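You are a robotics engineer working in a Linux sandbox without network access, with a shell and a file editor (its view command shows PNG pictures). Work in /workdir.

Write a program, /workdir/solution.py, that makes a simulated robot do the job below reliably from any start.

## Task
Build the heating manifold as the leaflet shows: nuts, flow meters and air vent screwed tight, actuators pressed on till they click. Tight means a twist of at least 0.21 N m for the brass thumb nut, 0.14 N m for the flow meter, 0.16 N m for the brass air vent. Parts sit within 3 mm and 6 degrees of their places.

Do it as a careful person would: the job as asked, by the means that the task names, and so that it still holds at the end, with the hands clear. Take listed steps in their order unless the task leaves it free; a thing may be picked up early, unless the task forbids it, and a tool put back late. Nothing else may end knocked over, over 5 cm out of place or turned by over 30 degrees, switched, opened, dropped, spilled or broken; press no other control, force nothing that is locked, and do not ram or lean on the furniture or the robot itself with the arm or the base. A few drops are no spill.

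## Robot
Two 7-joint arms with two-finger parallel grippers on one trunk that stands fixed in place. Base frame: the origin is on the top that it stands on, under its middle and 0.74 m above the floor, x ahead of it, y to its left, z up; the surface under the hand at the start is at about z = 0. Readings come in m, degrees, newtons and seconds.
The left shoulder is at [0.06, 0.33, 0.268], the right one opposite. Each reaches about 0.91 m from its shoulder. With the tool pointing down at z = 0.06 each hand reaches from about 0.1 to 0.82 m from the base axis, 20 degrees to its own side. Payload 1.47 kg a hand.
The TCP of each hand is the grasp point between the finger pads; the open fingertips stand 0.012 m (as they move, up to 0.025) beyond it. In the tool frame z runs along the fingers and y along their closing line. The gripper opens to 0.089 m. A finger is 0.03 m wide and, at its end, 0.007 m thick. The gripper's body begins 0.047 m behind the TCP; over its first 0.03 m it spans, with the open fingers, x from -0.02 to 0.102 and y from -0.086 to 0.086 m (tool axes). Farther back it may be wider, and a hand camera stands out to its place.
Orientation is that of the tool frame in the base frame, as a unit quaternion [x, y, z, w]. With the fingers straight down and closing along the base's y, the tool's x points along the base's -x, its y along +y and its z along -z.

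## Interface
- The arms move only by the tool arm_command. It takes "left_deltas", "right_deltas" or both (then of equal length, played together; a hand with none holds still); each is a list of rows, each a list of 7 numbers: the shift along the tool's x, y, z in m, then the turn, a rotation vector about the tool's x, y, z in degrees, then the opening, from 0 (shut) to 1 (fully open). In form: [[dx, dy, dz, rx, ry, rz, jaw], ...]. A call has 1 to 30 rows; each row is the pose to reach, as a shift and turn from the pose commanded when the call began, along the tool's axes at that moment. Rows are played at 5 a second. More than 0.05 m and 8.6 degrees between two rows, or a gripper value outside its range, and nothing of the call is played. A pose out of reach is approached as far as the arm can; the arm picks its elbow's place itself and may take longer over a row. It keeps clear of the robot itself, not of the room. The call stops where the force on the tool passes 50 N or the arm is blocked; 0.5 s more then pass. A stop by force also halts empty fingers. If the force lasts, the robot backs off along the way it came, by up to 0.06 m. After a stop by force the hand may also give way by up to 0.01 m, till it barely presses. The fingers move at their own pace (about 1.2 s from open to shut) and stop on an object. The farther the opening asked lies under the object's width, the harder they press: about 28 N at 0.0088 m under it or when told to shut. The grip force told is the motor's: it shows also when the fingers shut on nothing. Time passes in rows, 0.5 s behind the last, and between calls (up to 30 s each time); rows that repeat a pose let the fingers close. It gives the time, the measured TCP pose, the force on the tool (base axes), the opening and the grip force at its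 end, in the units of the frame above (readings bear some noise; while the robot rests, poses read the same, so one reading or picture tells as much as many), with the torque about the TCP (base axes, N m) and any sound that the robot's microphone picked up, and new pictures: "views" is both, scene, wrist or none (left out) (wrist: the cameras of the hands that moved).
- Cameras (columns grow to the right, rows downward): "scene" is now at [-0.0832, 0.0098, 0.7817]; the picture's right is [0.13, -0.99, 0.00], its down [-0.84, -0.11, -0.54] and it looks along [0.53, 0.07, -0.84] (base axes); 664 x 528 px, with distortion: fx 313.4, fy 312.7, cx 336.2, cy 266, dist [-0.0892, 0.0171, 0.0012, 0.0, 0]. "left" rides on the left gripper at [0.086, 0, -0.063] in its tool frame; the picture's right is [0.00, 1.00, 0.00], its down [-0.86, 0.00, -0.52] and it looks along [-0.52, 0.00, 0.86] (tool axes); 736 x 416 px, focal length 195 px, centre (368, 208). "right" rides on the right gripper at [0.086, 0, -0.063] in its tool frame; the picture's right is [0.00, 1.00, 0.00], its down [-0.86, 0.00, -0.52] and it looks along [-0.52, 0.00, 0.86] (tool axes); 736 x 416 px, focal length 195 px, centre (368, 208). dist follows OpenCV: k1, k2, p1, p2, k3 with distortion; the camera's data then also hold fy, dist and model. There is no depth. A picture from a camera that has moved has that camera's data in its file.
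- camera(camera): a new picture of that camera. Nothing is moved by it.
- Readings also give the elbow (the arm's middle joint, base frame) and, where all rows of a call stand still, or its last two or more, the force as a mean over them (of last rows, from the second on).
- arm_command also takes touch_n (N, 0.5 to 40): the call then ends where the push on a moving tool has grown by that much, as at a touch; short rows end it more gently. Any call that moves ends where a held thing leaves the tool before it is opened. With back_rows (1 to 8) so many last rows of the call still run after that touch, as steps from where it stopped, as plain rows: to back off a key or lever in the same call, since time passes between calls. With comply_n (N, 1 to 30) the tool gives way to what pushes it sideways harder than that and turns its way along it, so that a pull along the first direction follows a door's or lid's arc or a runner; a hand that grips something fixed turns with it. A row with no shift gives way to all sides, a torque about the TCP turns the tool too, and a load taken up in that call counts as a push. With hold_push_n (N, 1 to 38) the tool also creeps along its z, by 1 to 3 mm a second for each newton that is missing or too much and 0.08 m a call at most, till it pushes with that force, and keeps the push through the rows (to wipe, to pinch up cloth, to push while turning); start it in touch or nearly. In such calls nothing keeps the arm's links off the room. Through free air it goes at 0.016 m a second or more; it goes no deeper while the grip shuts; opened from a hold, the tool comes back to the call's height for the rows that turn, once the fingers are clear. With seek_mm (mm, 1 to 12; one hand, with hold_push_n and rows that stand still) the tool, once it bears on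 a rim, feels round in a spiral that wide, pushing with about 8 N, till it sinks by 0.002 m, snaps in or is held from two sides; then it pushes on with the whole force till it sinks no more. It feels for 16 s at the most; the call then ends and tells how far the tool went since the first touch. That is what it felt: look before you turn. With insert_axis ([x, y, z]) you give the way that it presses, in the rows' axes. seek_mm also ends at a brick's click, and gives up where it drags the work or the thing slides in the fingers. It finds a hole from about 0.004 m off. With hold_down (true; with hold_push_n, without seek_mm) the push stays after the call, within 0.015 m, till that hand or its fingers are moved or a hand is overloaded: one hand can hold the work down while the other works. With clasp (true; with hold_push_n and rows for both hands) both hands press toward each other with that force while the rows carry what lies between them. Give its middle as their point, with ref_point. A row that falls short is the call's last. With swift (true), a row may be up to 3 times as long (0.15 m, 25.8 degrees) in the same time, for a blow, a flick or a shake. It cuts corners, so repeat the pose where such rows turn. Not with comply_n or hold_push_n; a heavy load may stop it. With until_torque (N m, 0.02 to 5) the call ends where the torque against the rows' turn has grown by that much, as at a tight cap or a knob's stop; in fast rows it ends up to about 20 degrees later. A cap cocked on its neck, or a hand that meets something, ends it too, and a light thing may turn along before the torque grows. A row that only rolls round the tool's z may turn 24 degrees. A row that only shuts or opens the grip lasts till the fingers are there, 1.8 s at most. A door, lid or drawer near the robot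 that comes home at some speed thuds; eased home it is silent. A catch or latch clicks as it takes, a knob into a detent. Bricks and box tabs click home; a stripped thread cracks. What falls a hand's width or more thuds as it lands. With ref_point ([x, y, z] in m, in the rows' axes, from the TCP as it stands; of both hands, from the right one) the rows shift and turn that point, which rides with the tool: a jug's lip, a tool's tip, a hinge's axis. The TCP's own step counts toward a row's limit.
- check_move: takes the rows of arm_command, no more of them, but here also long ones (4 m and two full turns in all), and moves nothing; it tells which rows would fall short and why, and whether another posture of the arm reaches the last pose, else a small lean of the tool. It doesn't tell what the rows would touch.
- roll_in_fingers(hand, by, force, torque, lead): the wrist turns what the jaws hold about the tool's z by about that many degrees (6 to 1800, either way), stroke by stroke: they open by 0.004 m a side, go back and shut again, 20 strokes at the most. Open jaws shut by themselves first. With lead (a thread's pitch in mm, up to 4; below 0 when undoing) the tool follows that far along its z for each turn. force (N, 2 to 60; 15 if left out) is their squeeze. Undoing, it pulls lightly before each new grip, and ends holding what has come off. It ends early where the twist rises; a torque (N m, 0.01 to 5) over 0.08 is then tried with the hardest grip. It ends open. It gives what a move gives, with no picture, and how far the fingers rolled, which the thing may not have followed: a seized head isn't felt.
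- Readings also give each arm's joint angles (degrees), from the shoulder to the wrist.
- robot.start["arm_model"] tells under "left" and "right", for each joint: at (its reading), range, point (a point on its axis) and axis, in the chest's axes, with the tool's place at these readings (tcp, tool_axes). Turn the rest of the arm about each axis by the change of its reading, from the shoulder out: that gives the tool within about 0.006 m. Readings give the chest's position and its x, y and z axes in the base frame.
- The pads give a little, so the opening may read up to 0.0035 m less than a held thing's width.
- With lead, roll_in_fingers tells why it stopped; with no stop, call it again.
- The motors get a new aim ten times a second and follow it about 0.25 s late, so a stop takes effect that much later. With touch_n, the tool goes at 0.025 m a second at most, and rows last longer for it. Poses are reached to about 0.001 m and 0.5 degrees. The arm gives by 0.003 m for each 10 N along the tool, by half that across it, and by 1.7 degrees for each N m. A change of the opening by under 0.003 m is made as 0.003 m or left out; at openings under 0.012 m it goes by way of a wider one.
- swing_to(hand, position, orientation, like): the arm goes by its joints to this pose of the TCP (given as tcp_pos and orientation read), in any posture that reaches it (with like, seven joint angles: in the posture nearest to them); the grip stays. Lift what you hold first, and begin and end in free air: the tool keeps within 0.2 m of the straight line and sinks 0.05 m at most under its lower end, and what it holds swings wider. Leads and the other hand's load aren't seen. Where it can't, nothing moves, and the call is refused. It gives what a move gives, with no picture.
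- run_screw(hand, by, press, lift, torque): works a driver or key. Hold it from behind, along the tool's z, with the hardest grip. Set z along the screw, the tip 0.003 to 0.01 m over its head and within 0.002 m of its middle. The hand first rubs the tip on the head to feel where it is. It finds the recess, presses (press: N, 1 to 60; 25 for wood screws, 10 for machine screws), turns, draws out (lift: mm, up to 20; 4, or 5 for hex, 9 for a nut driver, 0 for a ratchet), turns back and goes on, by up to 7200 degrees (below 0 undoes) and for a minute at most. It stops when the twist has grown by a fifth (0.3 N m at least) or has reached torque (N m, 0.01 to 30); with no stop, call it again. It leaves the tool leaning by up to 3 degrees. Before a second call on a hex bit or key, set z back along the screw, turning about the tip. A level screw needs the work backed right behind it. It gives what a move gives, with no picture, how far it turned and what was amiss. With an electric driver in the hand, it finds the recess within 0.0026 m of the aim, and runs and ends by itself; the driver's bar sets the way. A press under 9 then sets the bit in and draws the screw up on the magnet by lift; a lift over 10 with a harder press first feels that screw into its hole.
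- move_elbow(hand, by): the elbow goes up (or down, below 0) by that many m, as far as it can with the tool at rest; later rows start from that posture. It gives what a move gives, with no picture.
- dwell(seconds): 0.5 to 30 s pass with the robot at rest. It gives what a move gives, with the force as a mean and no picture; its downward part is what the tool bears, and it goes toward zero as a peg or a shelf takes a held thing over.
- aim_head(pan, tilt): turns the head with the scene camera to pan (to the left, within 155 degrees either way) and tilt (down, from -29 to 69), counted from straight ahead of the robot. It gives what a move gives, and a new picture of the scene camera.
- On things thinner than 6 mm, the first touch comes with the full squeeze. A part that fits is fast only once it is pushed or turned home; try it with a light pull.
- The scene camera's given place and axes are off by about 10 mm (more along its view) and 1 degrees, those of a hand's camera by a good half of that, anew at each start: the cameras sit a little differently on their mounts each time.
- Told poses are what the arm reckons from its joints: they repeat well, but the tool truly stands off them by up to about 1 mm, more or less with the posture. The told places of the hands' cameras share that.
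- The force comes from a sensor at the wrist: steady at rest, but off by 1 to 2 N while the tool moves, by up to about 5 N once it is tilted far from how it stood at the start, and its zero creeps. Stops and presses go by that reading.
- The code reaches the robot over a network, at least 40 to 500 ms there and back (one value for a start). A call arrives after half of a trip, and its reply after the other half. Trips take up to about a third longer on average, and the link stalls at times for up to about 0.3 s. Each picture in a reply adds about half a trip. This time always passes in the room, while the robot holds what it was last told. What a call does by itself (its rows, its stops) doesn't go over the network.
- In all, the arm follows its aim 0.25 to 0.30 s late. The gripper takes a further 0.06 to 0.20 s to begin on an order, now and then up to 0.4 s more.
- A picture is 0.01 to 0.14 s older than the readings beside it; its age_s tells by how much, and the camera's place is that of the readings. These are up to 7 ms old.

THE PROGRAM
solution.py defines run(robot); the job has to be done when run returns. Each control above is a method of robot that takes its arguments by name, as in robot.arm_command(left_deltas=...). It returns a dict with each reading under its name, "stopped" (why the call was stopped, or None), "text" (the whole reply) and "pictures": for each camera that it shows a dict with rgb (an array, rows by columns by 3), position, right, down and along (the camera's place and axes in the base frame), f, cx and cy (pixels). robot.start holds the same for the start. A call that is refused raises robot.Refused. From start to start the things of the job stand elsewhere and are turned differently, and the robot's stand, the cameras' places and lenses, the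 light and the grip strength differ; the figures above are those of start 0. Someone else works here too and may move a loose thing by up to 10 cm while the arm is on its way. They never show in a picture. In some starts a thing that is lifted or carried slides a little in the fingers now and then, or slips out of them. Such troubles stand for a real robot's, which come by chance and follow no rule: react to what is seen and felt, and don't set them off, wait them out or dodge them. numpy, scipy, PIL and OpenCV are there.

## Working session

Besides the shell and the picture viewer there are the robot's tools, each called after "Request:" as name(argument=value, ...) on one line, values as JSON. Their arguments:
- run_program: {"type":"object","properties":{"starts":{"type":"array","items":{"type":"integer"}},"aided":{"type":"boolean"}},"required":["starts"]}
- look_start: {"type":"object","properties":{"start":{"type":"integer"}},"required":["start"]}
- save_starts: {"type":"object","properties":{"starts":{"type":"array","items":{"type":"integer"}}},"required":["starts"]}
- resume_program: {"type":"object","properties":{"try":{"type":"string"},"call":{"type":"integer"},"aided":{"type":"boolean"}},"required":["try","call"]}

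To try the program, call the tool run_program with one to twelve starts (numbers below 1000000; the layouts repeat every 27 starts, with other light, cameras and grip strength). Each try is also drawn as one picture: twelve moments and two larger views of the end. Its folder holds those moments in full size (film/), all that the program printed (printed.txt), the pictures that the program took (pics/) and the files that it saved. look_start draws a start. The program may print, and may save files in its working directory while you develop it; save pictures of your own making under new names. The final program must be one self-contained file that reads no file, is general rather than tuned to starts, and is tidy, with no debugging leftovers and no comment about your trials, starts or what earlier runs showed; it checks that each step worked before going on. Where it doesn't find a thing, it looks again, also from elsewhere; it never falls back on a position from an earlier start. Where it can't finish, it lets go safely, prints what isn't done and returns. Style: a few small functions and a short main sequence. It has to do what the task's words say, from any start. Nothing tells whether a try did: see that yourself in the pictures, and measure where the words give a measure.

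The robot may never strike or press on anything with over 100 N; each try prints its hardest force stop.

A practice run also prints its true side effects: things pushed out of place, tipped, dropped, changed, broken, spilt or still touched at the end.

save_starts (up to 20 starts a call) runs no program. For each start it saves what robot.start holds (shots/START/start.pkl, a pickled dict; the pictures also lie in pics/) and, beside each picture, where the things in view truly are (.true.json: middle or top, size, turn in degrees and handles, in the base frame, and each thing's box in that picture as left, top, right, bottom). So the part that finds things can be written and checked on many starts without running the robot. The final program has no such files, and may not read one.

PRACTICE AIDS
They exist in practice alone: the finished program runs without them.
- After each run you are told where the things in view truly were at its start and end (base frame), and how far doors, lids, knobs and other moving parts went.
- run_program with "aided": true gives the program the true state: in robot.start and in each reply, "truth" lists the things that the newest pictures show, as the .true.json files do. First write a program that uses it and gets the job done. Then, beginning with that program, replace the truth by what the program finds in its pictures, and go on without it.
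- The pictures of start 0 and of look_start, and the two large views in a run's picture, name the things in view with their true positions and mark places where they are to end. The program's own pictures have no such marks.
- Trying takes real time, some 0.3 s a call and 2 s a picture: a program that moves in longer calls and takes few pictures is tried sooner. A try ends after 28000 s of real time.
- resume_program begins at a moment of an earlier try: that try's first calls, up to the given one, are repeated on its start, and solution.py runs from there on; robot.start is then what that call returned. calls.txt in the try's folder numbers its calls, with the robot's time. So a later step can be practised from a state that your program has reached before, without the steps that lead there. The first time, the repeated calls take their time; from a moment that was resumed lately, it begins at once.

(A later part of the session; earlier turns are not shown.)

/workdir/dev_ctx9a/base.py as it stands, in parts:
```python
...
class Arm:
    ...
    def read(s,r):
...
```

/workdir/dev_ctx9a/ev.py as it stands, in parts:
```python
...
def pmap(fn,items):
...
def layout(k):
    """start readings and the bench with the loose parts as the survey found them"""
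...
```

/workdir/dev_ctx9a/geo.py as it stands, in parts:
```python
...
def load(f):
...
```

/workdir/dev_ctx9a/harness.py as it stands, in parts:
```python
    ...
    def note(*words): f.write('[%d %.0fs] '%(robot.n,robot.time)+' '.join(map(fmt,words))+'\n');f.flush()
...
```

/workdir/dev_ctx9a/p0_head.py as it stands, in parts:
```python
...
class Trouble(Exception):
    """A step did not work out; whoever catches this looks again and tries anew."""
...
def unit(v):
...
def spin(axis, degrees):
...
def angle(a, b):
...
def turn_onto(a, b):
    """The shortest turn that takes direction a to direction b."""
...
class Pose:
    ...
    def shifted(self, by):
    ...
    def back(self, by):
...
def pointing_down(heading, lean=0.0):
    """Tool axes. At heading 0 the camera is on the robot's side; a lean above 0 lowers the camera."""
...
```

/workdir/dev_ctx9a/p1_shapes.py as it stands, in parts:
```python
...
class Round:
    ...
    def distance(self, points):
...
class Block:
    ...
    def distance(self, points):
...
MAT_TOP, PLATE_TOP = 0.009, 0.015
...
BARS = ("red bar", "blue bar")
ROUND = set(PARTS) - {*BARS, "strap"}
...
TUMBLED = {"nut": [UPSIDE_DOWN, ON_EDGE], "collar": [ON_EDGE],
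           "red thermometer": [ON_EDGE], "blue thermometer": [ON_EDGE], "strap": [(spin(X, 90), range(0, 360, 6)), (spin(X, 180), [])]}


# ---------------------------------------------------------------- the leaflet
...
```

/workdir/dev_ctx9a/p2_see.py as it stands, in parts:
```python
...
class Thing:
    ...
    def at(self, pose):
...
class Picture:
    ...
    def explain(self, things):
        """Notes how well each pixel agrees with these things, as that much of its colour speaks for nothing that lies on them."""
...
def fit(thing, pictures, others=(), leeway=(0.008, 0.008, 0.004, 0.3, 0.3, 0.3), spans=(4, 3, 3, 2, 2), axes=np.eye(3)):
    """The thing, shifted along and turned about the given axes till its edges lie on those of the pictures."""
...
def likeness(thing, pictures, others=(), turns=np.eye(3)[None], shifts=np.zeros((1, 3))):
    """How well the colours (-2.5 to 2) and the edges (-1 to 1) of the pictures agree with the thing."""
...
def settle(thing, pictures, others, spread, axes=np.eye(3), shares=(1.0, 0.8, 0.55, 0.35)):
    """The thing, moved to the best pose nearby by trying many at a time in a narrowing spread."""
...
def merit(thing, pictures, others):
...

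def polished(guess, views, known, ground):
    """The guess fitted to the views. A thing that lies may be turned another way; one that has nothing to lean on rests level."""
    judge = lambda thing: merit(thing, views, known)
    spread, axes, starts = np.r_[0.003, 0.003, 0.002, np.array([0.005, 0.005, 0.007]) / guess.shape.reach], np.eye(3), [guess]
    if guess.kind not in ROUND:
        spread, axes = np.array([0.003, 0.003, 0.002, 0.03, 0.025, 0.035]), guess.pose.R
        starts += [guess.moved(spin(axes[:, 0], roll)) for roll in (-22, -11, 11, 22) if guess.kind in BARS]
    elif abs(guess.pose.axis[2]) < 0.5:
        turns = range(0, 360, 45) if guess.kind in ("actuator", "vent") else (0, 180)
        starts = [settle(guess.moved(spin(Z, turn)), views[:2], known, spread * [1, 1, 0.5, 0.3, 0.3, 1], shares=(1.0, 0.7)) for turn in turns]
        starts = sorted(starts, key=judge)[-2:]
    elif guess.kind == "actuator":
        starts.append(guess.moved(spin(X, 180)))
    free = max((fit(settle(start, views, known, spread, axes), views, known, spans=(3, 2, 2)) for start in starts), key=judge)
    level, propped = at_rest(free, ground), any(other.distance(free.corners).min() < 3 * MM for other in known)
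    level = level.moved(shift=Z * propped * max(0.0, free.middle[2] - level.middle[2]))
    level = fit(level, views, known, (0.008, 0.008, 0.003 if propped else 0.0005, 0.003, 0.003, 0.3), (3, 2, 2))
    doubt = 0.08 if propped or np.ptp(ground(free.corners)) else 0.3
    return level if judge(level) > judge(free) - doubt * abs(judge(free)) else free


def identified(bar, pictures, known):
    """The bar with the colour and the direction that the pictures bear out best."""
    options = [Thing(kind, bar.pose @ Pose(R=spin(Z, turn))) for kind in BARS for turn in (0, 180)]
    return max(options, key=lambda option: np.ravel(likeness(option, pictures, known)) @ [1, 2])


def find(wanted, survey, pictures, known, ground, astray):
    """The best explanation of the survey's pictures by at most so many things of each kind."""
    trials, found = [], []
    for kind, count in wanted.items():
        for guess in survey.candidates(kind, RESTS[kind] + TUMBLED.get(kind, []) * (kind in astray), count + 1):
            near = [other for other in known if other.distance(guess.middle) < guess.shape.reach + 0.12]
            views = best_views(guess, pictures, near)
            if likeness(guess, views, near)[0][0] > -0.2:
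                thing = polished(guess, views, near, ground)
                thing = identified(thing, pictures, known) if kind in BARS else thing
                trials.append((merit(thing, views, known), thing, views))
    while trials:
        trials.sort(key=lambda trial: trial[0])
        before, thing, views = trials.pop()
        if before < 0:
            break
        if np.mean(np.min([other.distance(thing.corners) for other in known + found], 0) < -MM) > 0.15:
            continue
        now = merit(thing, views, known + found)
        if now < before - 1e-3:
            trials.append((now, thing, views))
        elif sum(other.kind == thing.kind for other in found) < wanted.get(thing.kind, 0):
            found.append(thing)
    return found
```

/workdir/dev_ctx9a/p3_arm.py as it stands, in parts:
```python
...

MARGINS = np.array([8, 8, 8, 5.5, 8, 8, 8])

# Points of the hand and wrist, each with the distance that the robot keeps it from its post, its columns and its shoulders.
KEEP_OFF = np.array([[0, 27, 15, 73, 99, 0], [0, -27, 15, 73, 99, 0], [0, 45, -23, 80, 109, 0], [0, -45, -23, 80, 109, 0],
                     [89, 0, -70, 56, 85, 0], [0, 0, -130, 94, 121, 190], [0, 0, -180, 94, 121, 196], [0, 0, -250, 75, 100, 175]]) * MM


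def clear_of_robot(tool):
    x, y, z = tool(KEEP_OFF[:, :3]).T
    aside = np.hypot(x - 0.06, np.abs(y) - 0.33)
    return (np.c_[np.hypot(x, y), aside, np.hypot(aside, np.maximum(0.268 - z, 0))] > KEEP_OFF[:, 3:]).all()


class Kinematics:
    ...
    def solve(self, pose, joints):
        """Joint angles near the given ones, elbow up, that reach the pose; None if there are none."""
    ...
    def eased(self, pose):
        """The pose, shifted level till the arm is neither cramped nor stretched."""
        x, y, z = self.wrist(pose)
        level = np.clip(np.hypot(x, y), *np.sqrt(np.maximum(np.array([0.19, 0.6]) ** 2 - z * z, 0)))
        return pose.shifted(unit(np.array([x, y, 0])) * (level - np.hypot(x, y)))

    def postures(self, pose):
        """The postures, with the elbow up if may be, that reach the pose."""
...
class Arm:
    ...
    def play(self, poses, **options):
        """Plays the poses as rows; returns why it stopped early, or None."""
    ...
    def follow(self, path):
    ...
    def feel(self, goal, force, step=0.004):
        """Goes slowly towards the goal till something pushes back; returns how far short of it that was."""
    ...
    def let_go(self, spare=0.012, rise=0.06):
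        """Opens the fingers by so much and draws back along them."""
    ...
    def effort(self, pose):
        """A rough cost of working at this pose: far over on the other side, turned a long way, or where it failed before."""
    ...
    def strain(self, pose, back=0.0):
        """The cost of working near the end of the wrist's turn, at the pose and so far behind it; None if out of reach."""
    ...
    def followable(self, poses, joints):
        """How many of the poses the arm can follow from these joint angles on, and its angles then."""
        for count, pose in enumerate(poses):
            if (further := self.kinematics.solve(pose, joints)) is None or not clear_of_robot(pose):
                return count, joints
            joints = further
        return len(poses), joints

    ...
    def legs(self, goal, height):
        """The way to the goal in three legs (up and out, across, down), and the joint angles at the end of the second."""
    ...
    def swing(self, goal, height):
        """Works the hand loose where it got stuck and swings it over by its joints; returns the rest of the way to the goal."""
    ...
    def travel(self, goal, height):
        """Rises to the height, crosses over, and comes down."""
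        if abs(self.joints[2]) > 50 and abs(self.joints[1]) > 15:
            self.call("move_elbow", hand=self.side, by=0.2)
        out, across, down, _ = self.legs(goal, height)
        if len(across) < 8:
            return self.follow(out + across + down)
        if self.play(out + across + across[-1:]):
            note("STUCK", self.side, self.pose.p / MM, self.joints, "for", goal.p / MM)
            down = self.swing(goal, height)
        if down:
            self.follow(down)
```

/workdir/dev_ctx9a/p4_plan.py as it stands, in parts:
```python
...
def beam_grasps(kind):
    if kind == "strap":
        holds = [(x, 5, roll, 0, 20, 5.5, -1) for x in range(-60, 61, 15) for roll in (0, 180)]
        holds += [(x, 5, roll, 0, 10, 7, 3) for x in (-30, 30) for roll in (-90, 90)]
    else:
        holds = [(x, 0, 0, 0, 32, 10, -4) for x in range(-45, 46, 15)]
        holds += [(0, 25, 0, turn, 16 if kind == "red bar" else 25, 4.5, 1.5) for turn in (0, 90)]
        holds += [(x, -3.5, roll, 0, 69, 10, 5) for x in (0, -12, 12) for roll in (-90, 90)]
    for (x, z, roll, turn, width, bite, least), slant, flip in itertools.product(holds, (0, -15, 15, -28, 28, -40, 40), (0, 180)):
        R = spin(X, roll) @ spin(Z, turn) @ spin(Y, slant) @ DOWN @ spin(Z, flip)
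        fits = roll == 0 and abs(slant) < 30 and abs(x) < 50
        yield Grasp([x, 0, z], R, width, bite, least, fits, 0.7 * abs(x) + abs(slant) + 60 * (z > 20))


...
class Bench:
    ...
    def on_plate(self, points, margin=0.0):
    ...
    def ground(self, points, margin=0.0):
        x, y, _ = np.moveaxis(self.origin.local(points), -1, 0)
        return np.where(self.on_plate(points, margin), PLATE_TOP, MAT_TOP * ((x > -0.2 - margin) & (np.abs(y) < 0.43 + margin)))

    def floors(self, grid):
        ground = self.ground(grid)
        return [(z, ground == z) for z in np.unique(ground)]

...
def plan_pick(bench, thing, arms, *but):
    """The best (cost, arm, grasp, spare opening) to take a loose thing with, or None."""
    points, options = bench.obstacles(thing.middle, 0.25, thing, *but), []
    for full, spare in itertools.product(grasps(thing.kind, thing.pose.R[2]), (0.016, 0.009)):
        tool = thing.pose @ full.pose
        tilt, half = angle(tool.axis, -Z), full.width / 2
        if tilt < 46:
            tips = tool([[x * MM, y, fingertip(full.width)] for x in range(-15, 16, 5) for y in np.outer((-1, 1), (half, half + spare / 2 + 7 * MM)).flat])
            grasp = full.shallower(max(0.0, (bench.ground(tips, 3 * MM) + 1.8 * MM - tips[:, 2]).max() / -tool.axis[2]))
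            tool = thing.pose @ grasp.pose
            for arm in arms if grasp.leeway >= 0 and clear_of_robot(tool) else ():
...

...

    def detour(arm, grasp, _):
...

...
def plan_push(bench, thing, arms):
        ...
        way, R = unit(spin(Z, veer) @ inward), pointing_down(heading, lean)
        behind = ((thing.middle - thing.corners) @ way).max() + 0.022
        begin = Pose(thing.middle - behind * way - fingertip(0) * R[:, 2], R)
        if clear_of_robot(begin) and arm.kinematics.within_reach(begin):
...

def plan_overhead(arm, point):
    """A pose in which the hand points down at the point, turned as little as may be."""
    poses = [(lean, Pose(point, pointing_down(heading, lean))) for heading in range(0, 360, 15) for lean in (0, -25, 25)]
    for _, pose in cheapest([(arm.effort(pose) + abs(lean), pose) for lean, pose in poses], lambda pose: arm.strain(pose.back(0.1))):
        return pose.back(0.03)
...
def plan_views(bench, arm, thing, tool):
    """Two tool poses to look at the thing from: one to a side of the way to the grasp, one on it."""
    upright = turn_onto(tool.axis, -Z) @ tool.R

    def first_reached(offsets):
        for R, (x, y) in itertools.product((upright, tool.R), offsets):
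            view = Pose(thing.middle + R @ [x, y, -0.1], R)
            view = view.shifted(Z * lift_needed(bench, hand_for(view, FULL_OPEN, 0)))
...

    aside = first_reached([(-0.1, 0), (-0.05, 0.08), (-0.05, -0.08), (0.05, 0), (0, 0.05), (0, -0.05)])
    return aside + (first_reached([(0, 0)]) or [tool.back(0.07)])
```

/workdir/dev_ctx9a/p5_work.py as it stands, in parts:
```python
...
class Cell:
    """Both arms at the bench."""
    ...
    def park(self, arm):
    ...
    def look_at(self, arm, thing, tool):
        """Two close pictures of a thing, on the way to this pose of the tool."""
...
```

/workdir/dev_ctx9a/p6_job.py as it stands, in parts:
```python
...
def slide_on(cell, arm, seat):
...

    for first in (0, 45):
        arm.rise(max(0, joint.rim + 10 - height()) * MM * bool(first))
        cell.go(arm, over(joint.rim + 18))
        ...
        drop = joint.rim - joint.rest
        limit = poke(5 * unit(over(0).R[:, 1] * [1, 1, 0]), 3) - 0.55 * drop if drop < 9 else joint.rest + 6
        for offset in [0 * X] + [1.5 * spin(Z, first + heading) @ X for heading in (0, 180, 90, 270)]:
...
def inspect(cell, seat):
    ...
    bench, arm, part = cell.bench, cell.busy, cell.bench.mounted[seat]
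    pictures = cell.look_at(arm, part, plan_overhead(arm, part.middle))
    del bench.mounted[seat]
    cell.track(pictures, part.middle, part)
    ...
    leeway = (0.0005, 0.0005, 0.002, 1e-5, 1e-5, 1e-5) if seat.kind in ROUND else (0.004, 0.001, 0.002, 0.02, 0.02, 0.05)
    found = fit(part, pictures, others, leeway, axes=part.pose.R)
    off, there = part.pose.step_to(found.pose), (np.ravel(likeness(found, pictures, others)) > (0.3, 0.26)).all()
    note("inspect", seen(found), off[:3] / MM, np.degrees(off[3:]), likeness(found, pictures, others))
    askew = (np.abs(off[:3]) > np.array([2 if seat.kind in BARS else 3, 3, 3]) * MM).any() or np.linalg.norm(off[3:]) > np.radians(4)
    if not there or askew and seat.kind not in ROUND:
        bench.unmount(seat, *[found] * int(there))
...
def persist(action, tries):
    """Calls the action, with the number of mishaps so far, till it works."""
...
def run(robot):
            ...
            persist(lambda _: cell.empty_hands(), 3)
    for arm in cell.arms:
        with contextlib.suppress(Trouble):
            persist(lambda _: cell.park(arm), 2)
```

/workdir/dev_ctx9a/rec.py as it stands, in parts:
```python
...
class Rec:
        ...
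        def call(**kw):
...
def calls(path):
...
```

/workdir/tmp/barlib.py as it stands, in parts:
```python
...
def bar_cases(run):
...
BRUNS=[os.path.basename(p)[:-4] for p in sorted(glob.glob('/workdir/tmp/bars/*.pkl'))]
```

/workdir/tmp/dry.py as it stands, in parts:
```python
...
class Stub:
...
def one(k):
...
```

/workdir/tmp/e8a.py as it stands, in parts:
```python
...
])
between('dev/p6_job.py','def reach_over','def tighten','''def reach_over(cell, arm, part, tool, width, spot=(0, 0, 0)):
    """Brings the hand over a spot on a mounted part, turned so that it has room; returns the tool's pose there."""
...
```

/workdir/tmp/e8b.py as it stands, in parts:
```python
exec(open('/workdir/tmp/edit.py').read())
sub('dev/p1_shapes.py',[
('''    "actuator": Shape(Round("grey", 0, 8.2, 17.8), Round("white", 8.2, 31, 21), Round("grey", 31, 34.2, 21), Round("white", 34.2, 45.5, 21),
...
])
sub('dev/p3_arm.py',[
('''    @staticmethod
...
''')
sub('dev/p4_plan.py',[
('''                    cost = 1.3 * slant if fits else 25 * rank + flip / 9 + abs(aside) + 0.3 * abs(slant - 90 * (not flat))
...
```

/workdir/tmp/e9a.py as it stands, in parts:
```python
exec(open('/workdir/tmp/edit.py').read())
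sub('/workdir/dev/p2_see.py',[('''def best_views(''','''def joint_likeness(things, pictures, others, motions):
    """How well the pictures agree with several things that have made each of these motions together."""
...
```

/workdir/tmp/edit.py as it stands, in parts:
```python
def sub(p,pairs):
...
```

```bash
cd /workdir; cat tmp/stops.py; python3 - <<'E'
import sys;sys.path.insert(0,'/workdir/dev')
import rec,glob,collections,re
c=collections.Counter()
for p in sorted(glob.glob('/workdir/runs/02[57]_*')):
    for x in rec.calls(p):
        s=x[2].get('stopped') or x[2].get('refused')
        if s: c[x[0],re.sub(r'[-\d.]+','#',s)[:170]]+=1
for k,v in c.most_common(): print(v,k)
E
cat tmp/dry.py
```

```text
import sys,glob,collections,re;sys.path.insert(0,'/workdir/dev')
import rec,numpy as np
for p in sorted(glob.glob('/workdir/runs/%s_*'%sys.argv[1])):
    cs=rec.calls(p);n=0;big=[]
    for name,kw,r in cs[1:]:
        if 'refused' in r: big.append((n,'refused',r['refused'][:50]));continue
        n+=1;s=r.get('stopped') or ''
        f=max([np.linalg.norm(r[k]) for k in r if k.endswith('ft_force')] or [0])
        fs=[float(x) for x in re.findall(r'([\d.]+) N\b',s)]
        if f>40 or fs and max(fs)>25 or 'force' in s and 'touch_n' not in kw: big.append((n,name,round(f),[k for k in kw if 'deltas' not in k],re.sub(r'stopped in row|the force on the tool','',s)[:70]))
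    if big: print(p[-3:],*big[:4],sep='\n   ')
719 ('arm_command', "stopped in row # (left hand): the force on the tool changed by as much as was asked; the commanded pose now lies on the row's line, as far along as the tool got")
422 ('arm_command', "stopped in row # (right hand): the force on the tool changed by as much as was asked; the commanded pose now lies on the row's line, as far along as the tool got")
268 ('roll_in_fingers', 'the twist at the wrist rose to the torque asked for')
39 ('arm_command', 'stopped in row # (left hand): the held thing left the tool; the commanded pose is now the measured one')
21 ('arm_command', 'stopped in row # (right hand): the held thing left the tool; the commanded pose is now the measured one')
17 ('arm_command', "stopped in row # (left hand): the force on the tool changed by as much as was asked (hand on the other arm); the commanded pose now lies on the row's line, as far along a")
3 ('arm_command', 'stopped in row # (right hand): the force on the tool passed its limit at # N (the readings are from after the stop); the commanded pose is now the measured one')
3 ('swing_to', 'it found no way there; nothing moved')
3 ('arm_command', 'stopped in row # (left hand): it sank and bears again, or is held from two sides; the commanded pose is now the measured one')
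2 ('arm_command', 'stopped in row # (right hand): it sank and bears again, or is held from two sides; the commanded pose is now the measured one')
1 ('arm_command', "stopped in row # (left hand): the arm was blocked (arm near the robot's body); the commanded pose is now the measured one")
"""kinematic dry run of the whole job: paths, reach and collisions"""
exec(open('/workdir/dev/ev.py').read())
import traceback,types
LOG=[];CELL=[None];VERB='-v' in sys.argv
def stack(): return [f.name for f in traceback.extract_stack() if f.filename=='<string>' and f.name not in('ask','call','play','follow','<lambda>','persist','run','fill','<module>','pmap','travel','go','move')]
def log(*w):
    s=' '.join(map(str,w))
    if not LOG or LOG[-1][:40]!=s[:40]: LOG.append(s)
class Stub:
    class Refused(Exception): pass
    def __init__(s,start):
        s.start=start;s.t=0;s.k={d:Kinematics(start,d) for d in('left','right')};s.q={d:np.array(start[d+'_joint angles'],float) for d in s.k}
        s.pose={d:Pose(start[d+'_tcp_pos'],Rotation.from_quat(start[d+'_orientation']).as_matrix()) for d in s.k};s.w={d:FULL_OPEN for d in s.k};s.block={d:0 for d in s.k};s.heard='';s.n=0
    def reply(s,stopped=None,**k):
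        r=dict(stopped=stopped,text='head pan'+' '*200,heard=s.heard,**k);s.heard='';s.n+=1;s.t+=.7
        for d in s.k: r.update({d+'_tcp_pos':s.pose[d].p,d+'_orientation':Rotation.from_matrix(s.pose[d].R).as_quat(),d+'_joint angles':s.q[d],d+'_ft_force':np.zeros(3),d+'_grip_width':s.w[d]})
        return r
    def dwell(s,seconds): s.t+=seconds;return s.reply()
    def roll_in_fingers(s,hand,by,**k): s.t+=by*.04;s.w[hand]=s.w[hand]+0;return s.reply('torque',**{'fingers rolled':by/2})
    def move_elbow(s,hand,by): log('ELBOW',hand,s.q[hand].round());s.q[hand]=min(s.k[hand].postures(s.pose[hand]) or [s.q[hand]],key=lambda q:abs(q[6]-s.q[hand][6])+abs(q[2]));return s.reply()
    def swing_to(s,hand,position,orientation,like):
        log('SWING',hand,stack()[-2:],s.q[hand].round(),np.round(like));s.pose[hand]=Pose(position,Rotation.from_quat(orientation).as_matrix());s.q[hand]=np.array(like);return s.reply()
    def arm_command(s,left_deltas=None,right_deltas=None,**o):
        d='left' if left_deltas else 'right';p0=last=s.pose[d];names=stack()
        if 'hold_push_n' in o and 'seek_mm' not in o: s.heard='snap'
        for row in left_deltas or right_deltas:
            p=p0.nudged(np.r_[row[:3],np.radians(row[3:6])]);st=last.step_to(p);last=p;s.t+=.2
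            if np.linalg.norm(st[:3])>.05 or np.degrees(np.linalg.norm(st[3:]))>8.6: log('ROW TOO LONG',names[-2:],st.round(3));raise s.Refused('long')
            global MARGINS,KEEP_OFF
            m,ko=MARGINS,KEEP_OFF;MARGINS=0*m+.5;KEEP_OFF=ko-np.array([0,0,0,1,1,1])*.012
            q=s.k[d].solve(p,s.q[d]);ok=clear_of_robot(p);MARGINS,KEEP_OFF=m,ko
            if q is None or not ok: log('SHORT','ik' if q is None else 'keepoff',d,names[-2:],(p.p*1000).round(),'tilt %.0f'%angle(p.axis,-Z),s.q[d].round());continue
            if np.abs(q-s.q[d]).max()>50: log('JUMP',d,names[-2:],s.q[d].round(),q.round())
            s.q[d],s.pose[d]=q,p;want=row[6]*FULL_OPEN
            if want>s.block[d]: s.block[d]=0
            w=max(want,s.block[d]);s.w[d]=w if 'grip' in names else s.w[d]+np.clip(w-s.w[d],-.015,.015)
            if 'grip' not in names: s.collide(d,names)
        return s.reply()
    def collide(s,d,names):
        c=CELL[0]
        if not c or not c.bench: return
        arm=c.arms[d=='right'];o=c.other(arm);hand=hand_for(s.pose[d],round(s.w[d]/2,3)*2,0);movers=[hand]
        if arm.held and names[-1] not in('poke','feel','take','slide_on'): movers.append(arm.held.at(s.pose[d]@arm.held.pose))
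        others=[t for t in c.bench.others() if t.kind!='robot' or True]+[hand_for(s.pose[o.side],round(s.w[o.side]/2,3)*2,0)]+([o.held.at(s.pose[o.side]@o.held.pose)] if o.held else [])
        for m in movers:
            if c.bench.headroom(m)<(0 if m is hand else -.003) and 'lay_down' not in names: log('GROUND',m.kind,names[-2:],round(c.bench.headroom(m)*1000,1))
            for t in others:
                if np.linalg.norm(t.middle-m.middle)<t.shape.reach+m.shape.reach and not('touch' in names and t.kind in('actuator','strap') or 'click_on' in names and t.kind=='actuator'):
                    g=gap_between(m,t.corners)
                    if g<-.0015: log('HIT',m.kind,t.kind,names[-2:],d,round(g*1000,1),(s.pose[d].p*1000).round(),seen(t))
def note(*w):
    if w[0] in('TROUBLE','laid down','push','STUCK') or VERB and w[0] in('take',): log(*w,*([f.name for f in traceback.extract_tb(w[1].__traceback__)][2:] if w[0]=='TROUBLE' else []))
def restore(cell): CELL[0]=cell;return False
remaining=lambda s:s
Cell.check_hold=lambda *a:None
def tail(arm): return ''
Arm.look=lambda s:types.SimpleNamespace(tool=s.pose,told=Pose(),explain=lambda t:None)
likeness=lambda *a,**k:(np.ones(1),np.ones(1))
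fit=settle=lambda t,*a,**k:t
Cell.refresh=Cell.track=lambda *a:None
_close,_feel=Cell.close_on,Arm.feel
def close_on(s,arm,thing,grasp):
    g=arm.grip
    def grip(o): arm.robot.block[arm.side]=grasp.width;g(o)
    arm.grip=grip
    try: _close(s,arm,thing,grasp)
    finally: del arm.grip
Cell.close_on=close_on
def feel(s,goal,force,step=.004):
    n=stack()[-1]
    if n=='push' and force==10:
        t=min(CELL[0].bench.loose,key=lambda t:np.linalg.norm(t.middle-s.pose.p));t.pose=t.pose.shifted((goal.p-s.pose.p)*.75);t.pose=at_rest(t,CELL[0].bench.ground).pose
    return _feel(s,goal.shifted(Z*{'poke':.006+.005*(force==3),'lay_down':.008,'touch':.008}.get(n,0)),force,step)
Arm.feel=feel
def one(k):
    global rough_base,calibrate
    st,b=layout(k);LOG.clear();loose=b.loose;CELL[0]=None;t0=time.process_time()
    rough_base=lambda p:b.base;calibrate=lambda ps:(Pose(),b.origin,0.1)
    def search(s,*a): s.bench.loose=[t for t in loose]
    Cell.search=search
    r=Stub(st);import io
    with contextlib.redirect_stdout(io.StringIO()) as f:
        try: run(r)
        except Exception: log(traceback.format_exc()[-600:])
    return '\n  '.join(['L%d cpu %.0f sim %.0f calls %d %s'%(k,time.process_time()-t0,r.t,r.n,f.getvalue().strip()[:90])]+[l[:200] for l in LOG[:60 if VERB else 5]])
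for r in pmap(one,[int(a) for a in sys.argv[1:] if a!='-v'] or range(27)): print(r,flush=True)
```

```bash
cd /workdir; cat > tmp/e10a.py <<'E'
exec(open('/workdir/tmp/edit.py').read())
sub('dev/p1_shapes.py',[
('''"strap": [(spin(X, 90), range(0, 360, 6)), (spin(X, 180), [])]}
''','''"strap": [(spin(X, 90), range(0, 360, 6)), (spin(X, 180), [])]}
PROPPED = dict.fromkeys(BARS, [(spin(X, roll), range(0, 360, 5)) for roll in (45, 135, 180)])
''')])
sub('dev/p2_see.py',[
('''    free = max((fit(settle(start, views, known, spread, axes), views, known, spans=(3, 2, 2)) for start in starts), key=judge)
''','''    free = max((fit(settle(start, views, known, spread, axes), views, known, spans=(3, 2, 2)) for start in starts), key=judge)
    if guess.kind in BARS:
        free = squared(fit(identified(free, views, known), views, known, spans=(3, 2, 2)), views, known)
'''),
('''            if likeness(guess, views, near)[0][0] > -0.2:
                thing = polished(guess, views, near, ground)
                thing = identified(thing, pictures, known) if kind in BARS else thing
                trials.append((merit(thing, views, known), thing, views))
''','''            if likeness(guess, views, near)[0][0] > -0.2:
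                thing = polished(guess, views, near, ground)
                thing = identified(thing, pictures, known, doubt=0) if kind in BARS else thing
                trials += [(merit(thing, views, known), thing, views)] * int(ground(thing.middle) >= 0)
'''),
('''RESTS[kind] + TUMBLED.get(kind, []) * (kind in astray), count + 1)''','''RESTS[kind] + {**TUMBLED, **PROPPED}.get(kind, []) * (kind in astray), count + 1)'''),
('''def identified(bar, pictures, known):
    """The bar with the colour and the direction that the pictures bear out best."""
    options = [Thing(kind, bar.pose @ Pose(R=spin(Z, turn))) for kind in BARS for turn in (0, 180)]
    return max(options, key=lambda option: np.ravel(likeness(option, pictures, known)) @ [1, 2])


''',''),
('''def polished(guess, views, known, ground):''','''def identified(bar, pictures, known, doubt=0.03):
    """The bar with the colour, the direction and the side up that the pictures bear out best; in doubt it stays as it is."""
    options = [Thing(kind, bar.pose @ Pose(R=spin(Z, turn) @ spin(X, roll))) for kind in BARS for turn in (0, 180) for roll in (0, 180)]
    return max([bar, *options], key=lambda option: np.ravel(likeness(option, pictures, known)) @ [1, 2] + doubt * (option is bar))


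def squared(bar, pictures, known):
    """The bar without a slight roll, which glare on its chamfers can feign."""
    roll = np.degrees(np.arctan2(*bar.pose.R[2, 1:]))
    if abs(roll) > 10:
        return bar
    return fit(bar.at(bar.pose @ Pose(R=spin(X, -roll))), pictures, known, (0.008, 0.008, 0.004, 0.003, 0.1, 0.1), (3, 2, 2), bar.pose.R)


def polished(guess, views, known, ground):'''),
])
sub('dev/p3_arm.py',[
('[89, 0, -70, 56, 85, 0]','[89, 0, -70, 56, 85, 135]'),
('''def clear_of_robot(tool):
''','''def clear_of_robot(tool, share=1.0):
'''),
('> KEEP_OFF[:, 3:]).all()','> share * KEEP_OFF[:, 3:]).all()'),
('''        """The pose, shifted level till the arm is neither cramped nor stretched."""
''','''        """The pose, shifted level till the arm is neither cramped nor stretched, and well clear of the robot."""
'''),
('''        return pose.shifted(unit(np.array([x, y, 0])) * (level - np.hypot(x, y)))
''','''        pose = pose.shifted(unit(np.array([x, y, 0])) * (level - np.hypot(x, y)))
        return next((other for other in (pose.shifted(X * by) for by in np.arange(0, 0.12, 0.005)) if clear_of_robot(other, WIDE_BERTH)), pose)
'''),
('''MARGINS = np.array([8, 8, 8, 5.5, 8, 8, 8])
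''','''MARGINS, WIDE_BERTH = np.array([8, 8, 8, 5.5, 8, 8, 8]), 1.1
'''),
('''is None or not clear_of_robot(pose):
                return count, joints''','''is None or not clear_of_robot(pose, WIDE_BERTH if pose.p[2] > 0.1 else 1.0):
                return count, joints'''),
('''        if len(across) < 8:
            return self.follow(out + across + down)
        if self.play(out + across + across[-1:]):
            note("STUCK", self.side, self.pose.p / MM, self.joints, "for", goal.p / MM)
            down = self.swing(goal, height)
        if down:
            self.follow(down)
''','''        first, rest = (out + across + down, []) if len(across) < 8 else (out + across, down)
        if why := self.play(first + first[-1:]):
            note("STUCK", self.side, self.pose.p / MM, self.joints, "for", goal.p / MM, why)
            self.failed.append(goal)
            if "force" in why:
                raise Trouble(f"the {self.side} arm met something")
            rest = self.swing(goal, height)
        if rest:
            self.follow(rest)
'''),
])
sub('dev/p4_plan.py',[
('''        holds = [(x, 0, 0, 0, 32, 10, -4) for x in range(-45, 46, 15)]
''','''        holds = [(x, 0, roll, 0, 32, 10, -4) for x in range(-45, 46, 15) for roll in (0, 180)]
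'''),
('''(x, -3.5, roll, 0, 69, 10, 5)''','''(x, -3.5, roll, 0, 69, 13, 5)'''),
('60 * (z > 20))','120 * (z > 20))'),
('if tilt < 46:','if tilt < (60 if thing.kind in BARS else 46):'),
('''        behind = ((thing.middle - thing.corners) @ way).max() + 0.022
''','''        behind = next(by for by in np.arange(0.02, 0.3, 0.002) if thing.distance(thing.middle - by * way) > 0.022)
'''),
('''        return np.where(self.on_plate(points, margin), PLATE_TOP, MAT_TOP * ((x > -0.2 - margin) & (np.abs(y) < 0.43 + margin)))
''','''        on_mat = (x > -0.2 - margin) & (np.abs(y) < 0.43 + margin)
        return np.select([self.on_plate(points, margin), on_mat, np.abs(y) < 0.573 + margin], [PLATE_TOP, MAT_TOP, 0.0], -MM)
'''),
('for z in np.unique(ground)]','for z in np.unique(ground) if z >= 0]'),
('''def plan_overhead(arm, point):
    """A pose in which the hand points down at the point, turned as little as may be."""
    poses = [(lean, Pose(point, pointing_down(heading, lean))) for heading in range(0, 360, 15) for lean in (0, -25, 25)]
''','''def plan_overhead(arm, point, headings=range(0, 360, 15)):
    """A pose in which the hand points down at the point, turned as little as may be."""
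    poses = [(lean, Pose(point, pointing_down(heading, lean))) for heading in headings for lean in (0, -25, 25)]
'''),
('''    """Two tool poses to look at the thing from: one to a side of the way to the grasp, one on it."""
    upright = turn_onto(tool.axis, -Z) @ tool.R

    def first_reached(offsets):
        for R, (x, y) in itertools.product((upright, tool.R), offsets):
''','''    """Two tool poses to look at the thing from: one to a side of the way to the grasp (a bar is seen abreast), one on it."""
    upright, along = turn_onto(tool.axis, -Z) @ tool.R, thing.pose.R[:, 0]
    abreast = [pointing_down(np.degrees(np.arctan2(along[1], along[0])) + turn) for turn in (-90, 90) if thing.kind in BARS]
    abreast.sort(key=lambda R: arm.effort(Pose(tool.p, R)) + (arm.strain(Pose(tool.p, R).back(0.1)) or 0))

    def first_reached(offsets, *preferred):
        for R, (x, y) in itertools.product((*preferred, upright, tool.R), offsets):
'''),
('(0, 0.05), (0, -0.05)])','(0, 0.05), (0, -0.05)], *abreast)'),
])
sub('dev/p6_job.py',[
('''    for first in (0, 45):
''','''    for first, share in ((0, 0.8), (45, 0.7)):
'''),
('- 0.55 * drop if','- share * drop if'),
('''    pictures = cell.look_at(arm, part, plan_overhead(arm, part.middle))
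''','''    pictures = cell.look_at(arm, part, plan_overhead(arm, part.middle, range(0, 360, 180 if seat.kind in BARS else 15)))
'''),
('''    found = fit(part, pictures, others, leeway, axes=part.pose.R)
''','''    found = fit(identified(part, pictures, others) if seat.kind in BARS else part, pictures, others, leeway, axes=part.pose.R)
'''),
('''    if not there or askew and seat.kind not in ROUND:''','''    if not there or found.kind != seat.kind or askew and seat.kind not in ROUND:'''),
('''    for arm in cell.arms:
        with contextlib.suppress(Trouble):
            persist(lambda _: cell.park(arm), 2)
''','''    for arm in cell.arms:
        with contextlib.suppress(Trouble):
            if arm.held:
                arm.feel(arm.aim.shifted(-Z * arm.aim.p[2]), 4)
                arm.let_go()
            persist(lambda _: cell.park(arm), 2)
'''),
])
E
python3 tmp/e10a.py; export OMP_NUM_THREADS=1 OPENBLAS_NUM_THREADS=1; cat > tmp/bar5.py <<'E'
exec(open('/workdir/tmp/barlib.py').read())
TR={(x[0],x[1]):Pose(*x[7]) for x in pickle.load(open('/workdir/tmp/bar4.pkl','rb'))}
def job(run):
    out=[]
    for c in bar_cases(run):
        if c.label!='look': continue
        for p in c.pics: p.explain([o for o in c.others if o.kind=='base' or o.mounted])
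        t0=time.time();f=polished(c.t,c.pics,c.others,c.bench.ground);T=TR[c.run,c.n]
        e=(f.middle-c.u['centre'])*1000@T.R
        out.append((c.run,c.n,c.t.kind==f.kind,c.u['tilt'],angle(f.pose.axis,Z),angle(f.pose.R[:,0],T.R[:,0]),*e,time.time()-t0))
    return out
res=[x for o in pmap(job,BRUNS) for x in o];a=np.array([x[3:] for x in res])
print(len(a),'sd',a[:,3:].std(0).round(2),'mean',a[:,3:].mean(0).round(2))
for x in res:
    if not x[2] or abs(x[3]-x[4])>3 or x[5]>2 or np.abs(x[6:9]).max()>2.5: print(x[:3],np.round(x[3:],1))
E
time python3 tmp/bar5.py
```

```text
100 sd [0.96 1.07 0.98 0.29] mean [0.36 0.08 0.26 2.3 ]
('146', 84, True) [ 4.  10.3  0.1  0.7  1.2  2.2  1.9]
('177', 85, True) [3.  3.5 2.1 1.6 0.2 0.6 2. ]
('179', 84, True) [18.   0.   0.5  0.3 -4.3  1.1  2.2]
('186', 61, True) [5.  3.4 2.7 0.3 1.5 1.3 2.4]
('192', 123, True) [49.  52.8  0.2  0.8 -0.5 -2.7  2.3]
('192', 357, True) [127.  122.8   6.6   0.3   0.2   0.8   2.5]
('192', 517, True) [132.  136.7   1.   -0.    1.5  -0.6   3. ]
('192', 643, True) [150.  157.  179.9  -3.6   2.8   2.3   2.7]
('201', 150, True) [ 7.   3.3  1.9  0.7  1.7 -4.   2.5]
('201', 230, True) [  7.    3.1 178.2   1.4   0.2  -1.3   2.8]
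('204', 84, True) [3.  3.2 2.1 1.6 0.4 1.5 2.1]
('206', 109, True) [18.   0.   0.6  0.4 -3.8  1.4  2. ]
('213', 83, True) [6.  3.2 2.6 0.7 0.8 0.2 2.1]
('215', 84, True) [ 4.   0.   1.2 -0.2 -0.   0.6  2.1]
('215', 105, True) [52.  55.1  0.5  0.1  0.1  0.4  3.1]
real	2m21.596s
user	4m32.583s
sys	0m0.404s
```

```bash
cd /workdir; export OMP_NUM_THREADS=1 OPENBLAS_NUM_THREADS=1; sed -n 16,21p runs/027_start206/notes.txt | cut -c1-200; timeout 570 python3 tmp/dry.py 3 5 9 17 26 12 0 18 21 23 24 15 2>&1 | cut -c1-220
```

```text
[105 276s] === step 1
[109 284s] take red bar(434,286,48|5){-0.2,3.0,0.2|13} left tilt 5 cost 5 fits 1 spare 16
[112 292s] short 0.541 width 36.9 32
[112 292s] TROUBLE the fingers did not close on the red bar
[120 302s] === step 1
[125 319s] take red bar(433,287,48|18){0.8,-0.1,0.1|0} left tilt 18 cost 23 fits 1 spare 16
L3 cpu 139 sim 2190 calls 745 Stopped: there is no room to lay the blue bar down.
Not done: actuator, actuator, actuator
  ELBOW right [ 105.  -44.  -85.  109.  -45.   80. -148.]
  SHORT ik right ['use', 'park'] [ 523. -354.  309.] tilt 15 [ 167. -115.   -4.  114. -141.  168. -140.]
  SHORT ik right ['use', 'park'] [ 514. -362.  311.] tilt 20 [ 167. -115.   -4.  114. -141.  168. -140.]
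  SHORT ik right ['use', 'park'] [ 505. -369.  314.] tilt 24 [ 167. -115.   -4.  114. -141.  168. -140.]
  SHORT ik right ['use', 'park'] [ 496. -377.  315.] tilt 28 [ 167. -115.   -4.  114. -141.  168. -140.]
L5 cpu 154 sim 2811 calls 1138 Stopped: the actuator did not slide onto its seat.
Not done: actuator, actuator, actuator,
  laid down nut(243,50,17|12)
  laid down collar(243,-50,19|15)
  TROUBLE the actuator did not slide onto its seat place slide_on
  laid down actuator(243,-75,35|0)
  TROUBLE the actuator did not slide onto its seat place slide_on
L9 cpu 170 sim 2872 calls 1182 Stopped: the actuator did not slide onto its seat.
Not done: actuator, actuator, actuator,
  ELBOW right [  81.  -30.  -51.  129.  -24.   72. -139.]
  laid down nut(242,50,16|0)
  laid down meter(242,-50,20|97)
  laid down collar(242,-50,19|13)
  TROUBLE the actuator did not slide onto its seat place slide_on
L17 cpu 125 sim 2838 calls 1169 Stopped: the actuator did not slide onto its seat.
Not done: actuator, actuator, actuator,
  laid down nut(394,-250,17|8)
  laid down collar(243,-100,19|13)
  TROUBLE the actuator did not slide onto its seat place slide_on
  laid down actuator(242,125,35|0)
  TROUBLE the actuator did not slide onto its seat place slide_on
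L26 cpu 108 sim 2765 calls 1128 Stopped: the actuator did not slide onto its seat.
Not done: actuator, actuator, actuator,
  laid down nut(193,49,17|13)
  laid down collar(193,-51,16|0)
  laid down collar(193,-51,19|14)
  TROUBLE the actuator did not slide onto its seat place slide_on
  laid down actuator(193,-51,35|0)
L12 cpu 135 sim 3057 calls 1249 Stopped: the actuator did not slide onto its seat.
Not done: actuator, actuator, actuator,
  laid down actuator(367,-225,30|90)
  laid down nut(243,-49,17|10)
  laid down meter(243,-49,20|97)
  laid down collar(243,-49,19|15)
  laid down collar(243,-99,19|14)
L0 cpu 114 sim 2873 calls 1174 Stopped: the actuator did not slide onto its seat.
Not done: actuator, actuator, actuator,
  laid down nut(243,51,17|14)
  laid down collar(242,-74,19|14)
  laid down collar(242,-49,18|9)
  TROUBLE the actuator did not slide onto its seat place slide_on
  laid down actuator(243,76,35|0)
L18 cpu 115 sim 2845 calls 1155 Stopped: the actuator did not slide onto its seat.
Not done: actuator, actuator, actuator,
  laid down strap(193,125,16|0)
  laid down nut(193,25,18|16)
  laid down meter(193,-25,20|97)
  laid down collar(193,-50,18|9)
  laid down collar(193,-50,19|16)
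```

```bash
cd /workdir; export OMP_NUM_THREADS=1 OPENBLAS_NUM_THREADS=1; sed -i "s/'poke':.006+.005\*(force==3)/'poke':.006+.008*(force==3)/" tmp/dry.py; timeout 570 python3 tmp/dry.py -v 3 9 2>&1 | cut -c1-200 | head -90
```

```text
L3 cpu 74 sim 1951 calls 601 The manifold is built.
  ELBOW right [ 105.  -44.  -85.  109.  -45.   80. -148.]
  SHORT ik right ['use', 'park'] [ 523. -354.  309.] tilt 15 [ 167. -115.   -4.  114. -141.  168. -140.]
  SHORT ik right ['use', 'park'] [ 514. -362.  311.] tilt 20 [ 167. -115.   -4.  114. -141.  168. -140.]
  SHORT ik right ['use', 'park'] [ 505. -369.  314.] tilt 24 [ 167. -115.   -4.  114. -141.  168. -140.]
  SHORT ik right ['use', 'park'] [ 496. -377.  315.] tilt 28 [ 167. -115.   -4.  114. -141.  168. -140.]
  SHORT ik right ['use', 'park'] [ 487. -385.  317.] tilt 31 [ 167. -115.   -4.  114. -141.  168. -140.]
  SHORT ik right ['use', 'park'] [ 478. -393.  318.] tilt 34 [ 167. -115.   -4.  114. -141.  168. -140.]
  SHORT ik right ['use', 'park'] [ 469. -401.  320.] tilt 36 [ 167. -115.   -4.  114. -141.  168. -140.]
  SHORT ik right ['use', 'park'] [ 461. -409.  320.] tilt 38 [ 167. -115.   -4.  114. -141.  168. -140.]
  SHORT ik right ['use', 'park'] [ 452. -416.  321.] tilt 39 [ 167. -115.   -4.  114. -141.  168. -140.]
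  SHORT ik right ['use', 'park'] [ 443. -424.  322.] tilt 40 [ 167. -115.   -4.  114. -141.  168. -140.]
  SHORT ik right ['use', 'park'] [ 434. -432.  322.] tilt 40 [ 167. -115.   -4.  114. -141.  168. -140.]
  SHORT ik right ['use', 'park'] [ 425. -440.  322.] tilt 40 [ 167. -115.   -4.  114. -141.  168. -140.]
  SHORT ik right ['use', 'park'] [ 416. -448.  322.] tilt 39 [ 167. -115.   -4.  114. -141.  168. -140.]
  SHORT ik right ['use', 'park'] [ 407. -456.  322.] tilt 38 [ 167. -115.   -4.  114. -141.  168. -140.]
  SHORT ik right ['use', 'park'] [ 398. -464.  321.] tilt 36 [ 167. -115.   -4.  114. -141.  168. -140.]
  SHORT ik right ['use', 'park'] [ 389. -471.  321.] tilt 34 [ 167. -115.   -4.  114. -141.  168. -140.]
  SHORT ik right ['use', 'park'] [ 380. -479.  320.] tilt 32 [ 167. -115.   -4.  114. -141.  168. -140.]
  SHORT ik right ['use', 'park'] [ 371. -487.  319.] tilt 29 [ 167. -115.   -4.  114. -141.  168. -140.]
  SHORT ik right ['use', 'park'] [ 362. -495.  318.] tilt 26 [ 167. -115.   -4.  114. -141.  168. -140.]
  SHORT ik right ['use', 'park'] [ 358. -499.  317.] tilt 24 [ 167. -115.   -4.  114. -141.  168. -140.]
  SHORT ik right ['use', 'park'] [ 354. -503.  316.] tilt 23 [ 167. -115.   -4.  114. -141.  168. -140.]
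  SHORT ik right ['use', 'park'] [ 349. -507.  315.] tilt 21 [ 167. -115.   -4.  114. -141.  168. -140.]
  SHORT ik right ['use', 'park'] [ 345. -511.  314.] tilt 19 [ 167. -115.   -4.  114. -141.  168. -140.]
  SHORT ik right ['use', 'park'] [ 340. -515.  313.] tilt 17 [ 167. -115.   -4.  114. -141.  168. -140.]
  SHORT ik right ['use', 'park'] [ 336. -519.  312.] tilt 16 [ 167. -115.   -4.  114. -141.  168. -140.]
  STUCK right [ 531.86428571 -345.80714286  306.06207043] [ 166.56138013 -114.57885593   -3.63889963  114.47746379 -141.08501317
  167.63914684 -140.28549727] for [ 160. -550.  300.] it fell short
  SWING right ['park', 'swing'] [ 170. -104.   -1.  105. -148.  171. -145.] [-45. -29.   1. 122.   1.  87. -43.]
  take actuator(412,-138,30|90) right tilt 15 cost 138 fits 0 spare 16.0
  laid down actuator(192,-125,30|90)
  take blue bar(259,223,30|86) left tilt 46 cost 440 fits 0 spare 9.0
  laid down blue bar(193,425,47|0)
  take red bar(420,463,46|0) left tilt 0 cost 0 fits 1 spare 16.0
  take blue bar(193,425,47|0) left tilt 15 cost 51 fits 1 spare 16.0
  take strap(217,133,14|3) left tilt 3 cost 5 fits 1 spare 16.0
  take strap(157,89,11|7) left tilt 7 cost 17 fits 1 spare 16.0
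  take nut(230,351,16|0) left tilt 24 cost 71 fits 1 spare 16.0
  take nut(226,-301,15|12) right tilt 12 cost 107 fits 0 spare 16.0
  laid down nut(192,100,16|0)
  take nut(192,100,16|0) left tilt 0 cost 0 fits 1 spare 16.0
  take meter(289,-188,20|97) right tilt 0 cost 97 fits 0 spare 16.0
  take meter(341,-296,20|97) right tilt 0 cost 97 fits 0 spare 16.0
  take meter(224,-11,17|103) left tilt 0 cost 102 fits 0 spare 16.0
  take collar(479,-264,16|0) right tilt 0 cost 0 fits 1 spare 16.0
  take collar(527,-206,16|0) right tilt 0 cost 0 fits 1 spare 16.0
  take collar(169,-339,16|7) right tilt 38 cost 160 fits 0 spare 16.0
  laid down collar(192,-25,20|20)
  take collar(192,-25,16|0) right tilt 0 cost 3 fits 1 spare 16.0
  take vent(35,-94,15|90) left tilt 12 cost 137 fits 0 spare 16.0
  take actuator(192,-125,30|90) right tilt 0 cost 95 fits 0 spare 16.0
  take actuator(406,-425,24|114) right tilt 0 cost 122 fits 0 spare 16.0
  take actuator(409,-278,29|90) right tilt 0 cost 162 fits 0 spare 16.0
  take blue thermometer(501,-334,24|0) right tilt 0 cost 0 fits 1 spare 16.0
  take red thermometer(345,-175,24|0) right tilt 0 cost 0 fits 1 spare 16.0
L9 cpu 107 sim 1849 calls 576 The manifold is built.
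  ELBOW right [  81.  -30.  -51.  129.  -24.   72. -139.]
  take red bar(420,417,51|1) left tilt 1 cost 1 fits 1 spare 16.0
  take blue bar(408,345,50|1) left tilt 1 cost 1 fits 1 spare 16.0
  take strap(204,-122,12|4) right tilt 4 cost 13 fits 1 spare 16.0
  take strap(212,189,12|4) right tilt 4 cost 41 fits 1 spare 16.0
  take nut(419,491,16|0) left tilt 0 cost 0 fits 1 spare 16.0
  take nut(463,-152,14|10) right tilt 10 cost 96 fits 0 spare 16.0
  laid down nut(242,50,16|0)
  take nut(242,50,16|0) left tilt 0 cost 0 fits 1 spare 16.0
  take meter(215,-38,19|89) right tilt 0 cost 97 fits 0 spare 16.0
  take meter(461,-206,18|96) right tilt 0 cost 97 fits 0 spare 16.0
  take meter(348,-266,18|98) right tilt 0 cost 208 fits 0 spare 16.0
  laid down meter(242,-50,20|97)
  take meter(242,-50,20|97) right tilt 0 cost 97 fits 0 spare 16.0
  take collar(304,-118,16|0) right tilt 0 cost 0 fits 1 spare 16.0
  take collar(513,-183,14|3) right tilt 0 cost 11 fits 1 spare 16.0
  take collar(203,-228,12|34) right tilt 22 cost 138 fits 0 spare 16.0
  laid down collar(242,-50,19|13)
  take collar(242,-50,16|0) right tilt 0 cost 0 fits 1 spare 16.0
  take vent(121,59,15|90) left tilt 0 cost 95 fits 0 spare 16.0
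  take actuator(300,-210,30|90) right tilt 0 cost 95 fits 0 spare 16.0
  take actuator(383,-321,29|90) right tilt 0 cost 95 fits 0 spare 16.0
  take actuator(411,-202,29|90) right tilt 0 cost 95 fits 0 spare 16.0
  take blue thermometer(490,-316,24|0) right tilt 0 cost 0 fits 1 spare 16.0
  take red thermometer(301,-333,14|3) right tilt 3 cost 3 fits 1 spare 16.0
```

```bash
cd /workdir; export OMP_NUM_THREADS=1 OPENBLAS_NUM_THREADS=1; cat > tmp/d1.py <<'E'
src=open('/workdir/tmp/dry.py').read().split('def one(k)')[0];exec(src)
st,b=layout(3);r=Stub(st);c=Cell(r);a=c.arms[1]
print(a.pose.p,a.joints,a.kinematics.postures(a.pose))
a.call("move_elbow", hand=a.side, by=0.2);print(a.joints)
out,across,down,end=a.legs(a.home,0.3);q=a.joints
print(end,len(out),len(across),len(down))
for p in across[:40]:
    q2=a.kinematics.solve(p,q);q=q if q2 is None else q2
    print((p.p*1000).round(),round(angle(p.axis,-Z)),q.round(),q2 is None)
E
python3 tmp/d1.py
```

```text
[ 0.5497 -0.3301  0.2307] [ 105.2  -44.2  -84.6  108.9  -44.8   80.2 -147.6] []
[ 105.2  -44.2  -84.6  108.9  -44.8   80.2 -147.6]
[-44.10680781 -30.12295596   1.25395075 132.99443602   0.64120064
  77.12432223 -43.16071822] 2 36 4
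[ 545. -334.  302.] 3 [ 124.  -85.  -52.   99.  -78.  124. -128.] False
[ 541. -338.  303.] 5 [ 150. -107.  -21.  104. -110.  155. -128.] False
[ 532. -346.  306.] 10 [ 150. -107.  -21.  104. -110.  155. -128.] True
[ 523. -354.  309.] 15 [ 150. -107.  -21.  104. -110.  155. -128.] True
[ 514. -362.  311.] 20 [ 150. -107.  -21.  104. -110.  155. -128.] True
[ 505. -369.  314.] 24 [ 150. -107.  -21.  104. -110.  155. -128.] True
[ 496. -377.  315.] 28 [ 150. -107.  -21.  104. -110.  155. -128.] True
[ 487. -385.  317.] 31 [ 150. -107.  -21.  104. -110.  155. -128.] True
[ 478. -393.  318.] 34 [ 150. -107.  -21.  104. -110.  155. -128.] True
[ 469. -401.  320.] 36 [ 150. -107.  -21.  104. -110.  155. -128.] True
[ 461. -409.  320.] 38 [ 150. -107.  -21.  104. -110.  155. -128.] True
[ 452. -416.  321.] 39 [ 150. -107.  -21.  104. -110.  155. -128.] True
[ 443. -424.  322.] 40 [ 150. -107.  -21.  104. -110.  155. -128.] True
[ 434. -432.  322.] 40 [ 150. -107.  -21.  104. -110.  155. -128.] True
[ 425. -440.  322.] 40 [ 150. -107.  -21.  104. -110.  155. -128.] True
[ 416. -448.  322.] 39 [ 150. -107.  -21.  104. -110.  155. -128.] True
[ 407. -456.  322.] 38 [ 150. -107.  -21.  104. -110.  155. -128.] True
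[ 398. -464.  321.] 36 [ 150. -107.  -21.  104. -110.  155. -128.] True
[ 389. -471.  321.] 34 [ 150. -107.  -21.  104. -110.  155. -128.] True
[ 380. -479.  320.] 32 [ 124. -108.  -22.  139. -100.  170.  -38.] False
[ 371. -487.  319.] 29 [ 122. -107.  -22.  135.  -93.  170.  -28.] False
[ 362. -495.  318.] 26 [ 120. -106.  -22.  132.  -87.  170.  -18.] False
[ 358. -499.  317.] 24 [ 120. -105.  -22.  130.  -84.  170.  -13.] False
[ 354. -503.  316.] 23 [ 119. -105.  -21.  129.  -82.  170.   -8.] False
[ 349. -507.  315.] 21 [ 118. -105.  -21.  127.  -79.  170.   -2.] False
[ 345. -511.  314.] 19 [ 118. -105.  -21.  126.  -77.  170.    3.] False
[ 340. -515.  313.] 17 [ 117. -106.  -20.  124.  -75.  170.    8.] False
[ 336. -519.  312.] 16 [ 117. -106.  -19.  123.  -73.  170.   13.] False
[ 331. -523.  311.] 14 [ 116. -107.  -19.  122.  -71.  170.   18.] False
[ 327. -526.  309.] 12 [ 116. -107.  -18.  121.  -70.  170.   23.] False
[ 322. -530.  308.] 10 [ 115. -108.  -17.  120.  -68.  170.   29.] False
[ 318. -534.  307.] 8 [ 115. -108.  -17.  120.  -68.  170.   29.] True
[ 313. -538.  305.] 6 [ 115. -108.  -17.  120.  -68.  170.   29.] True
[ 309. -542.  303.] 4 [ 115. -108.  -17.  120.  -68.  170.   29.] True
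[ 304. -546.  302.] 2 [ 115. -108.  -17.  120.  -68.  170.   29.] True
[ 300. -550.  300.] 0 [ 115. -108.  -17.  120.  -68.  170.   29.] True
```

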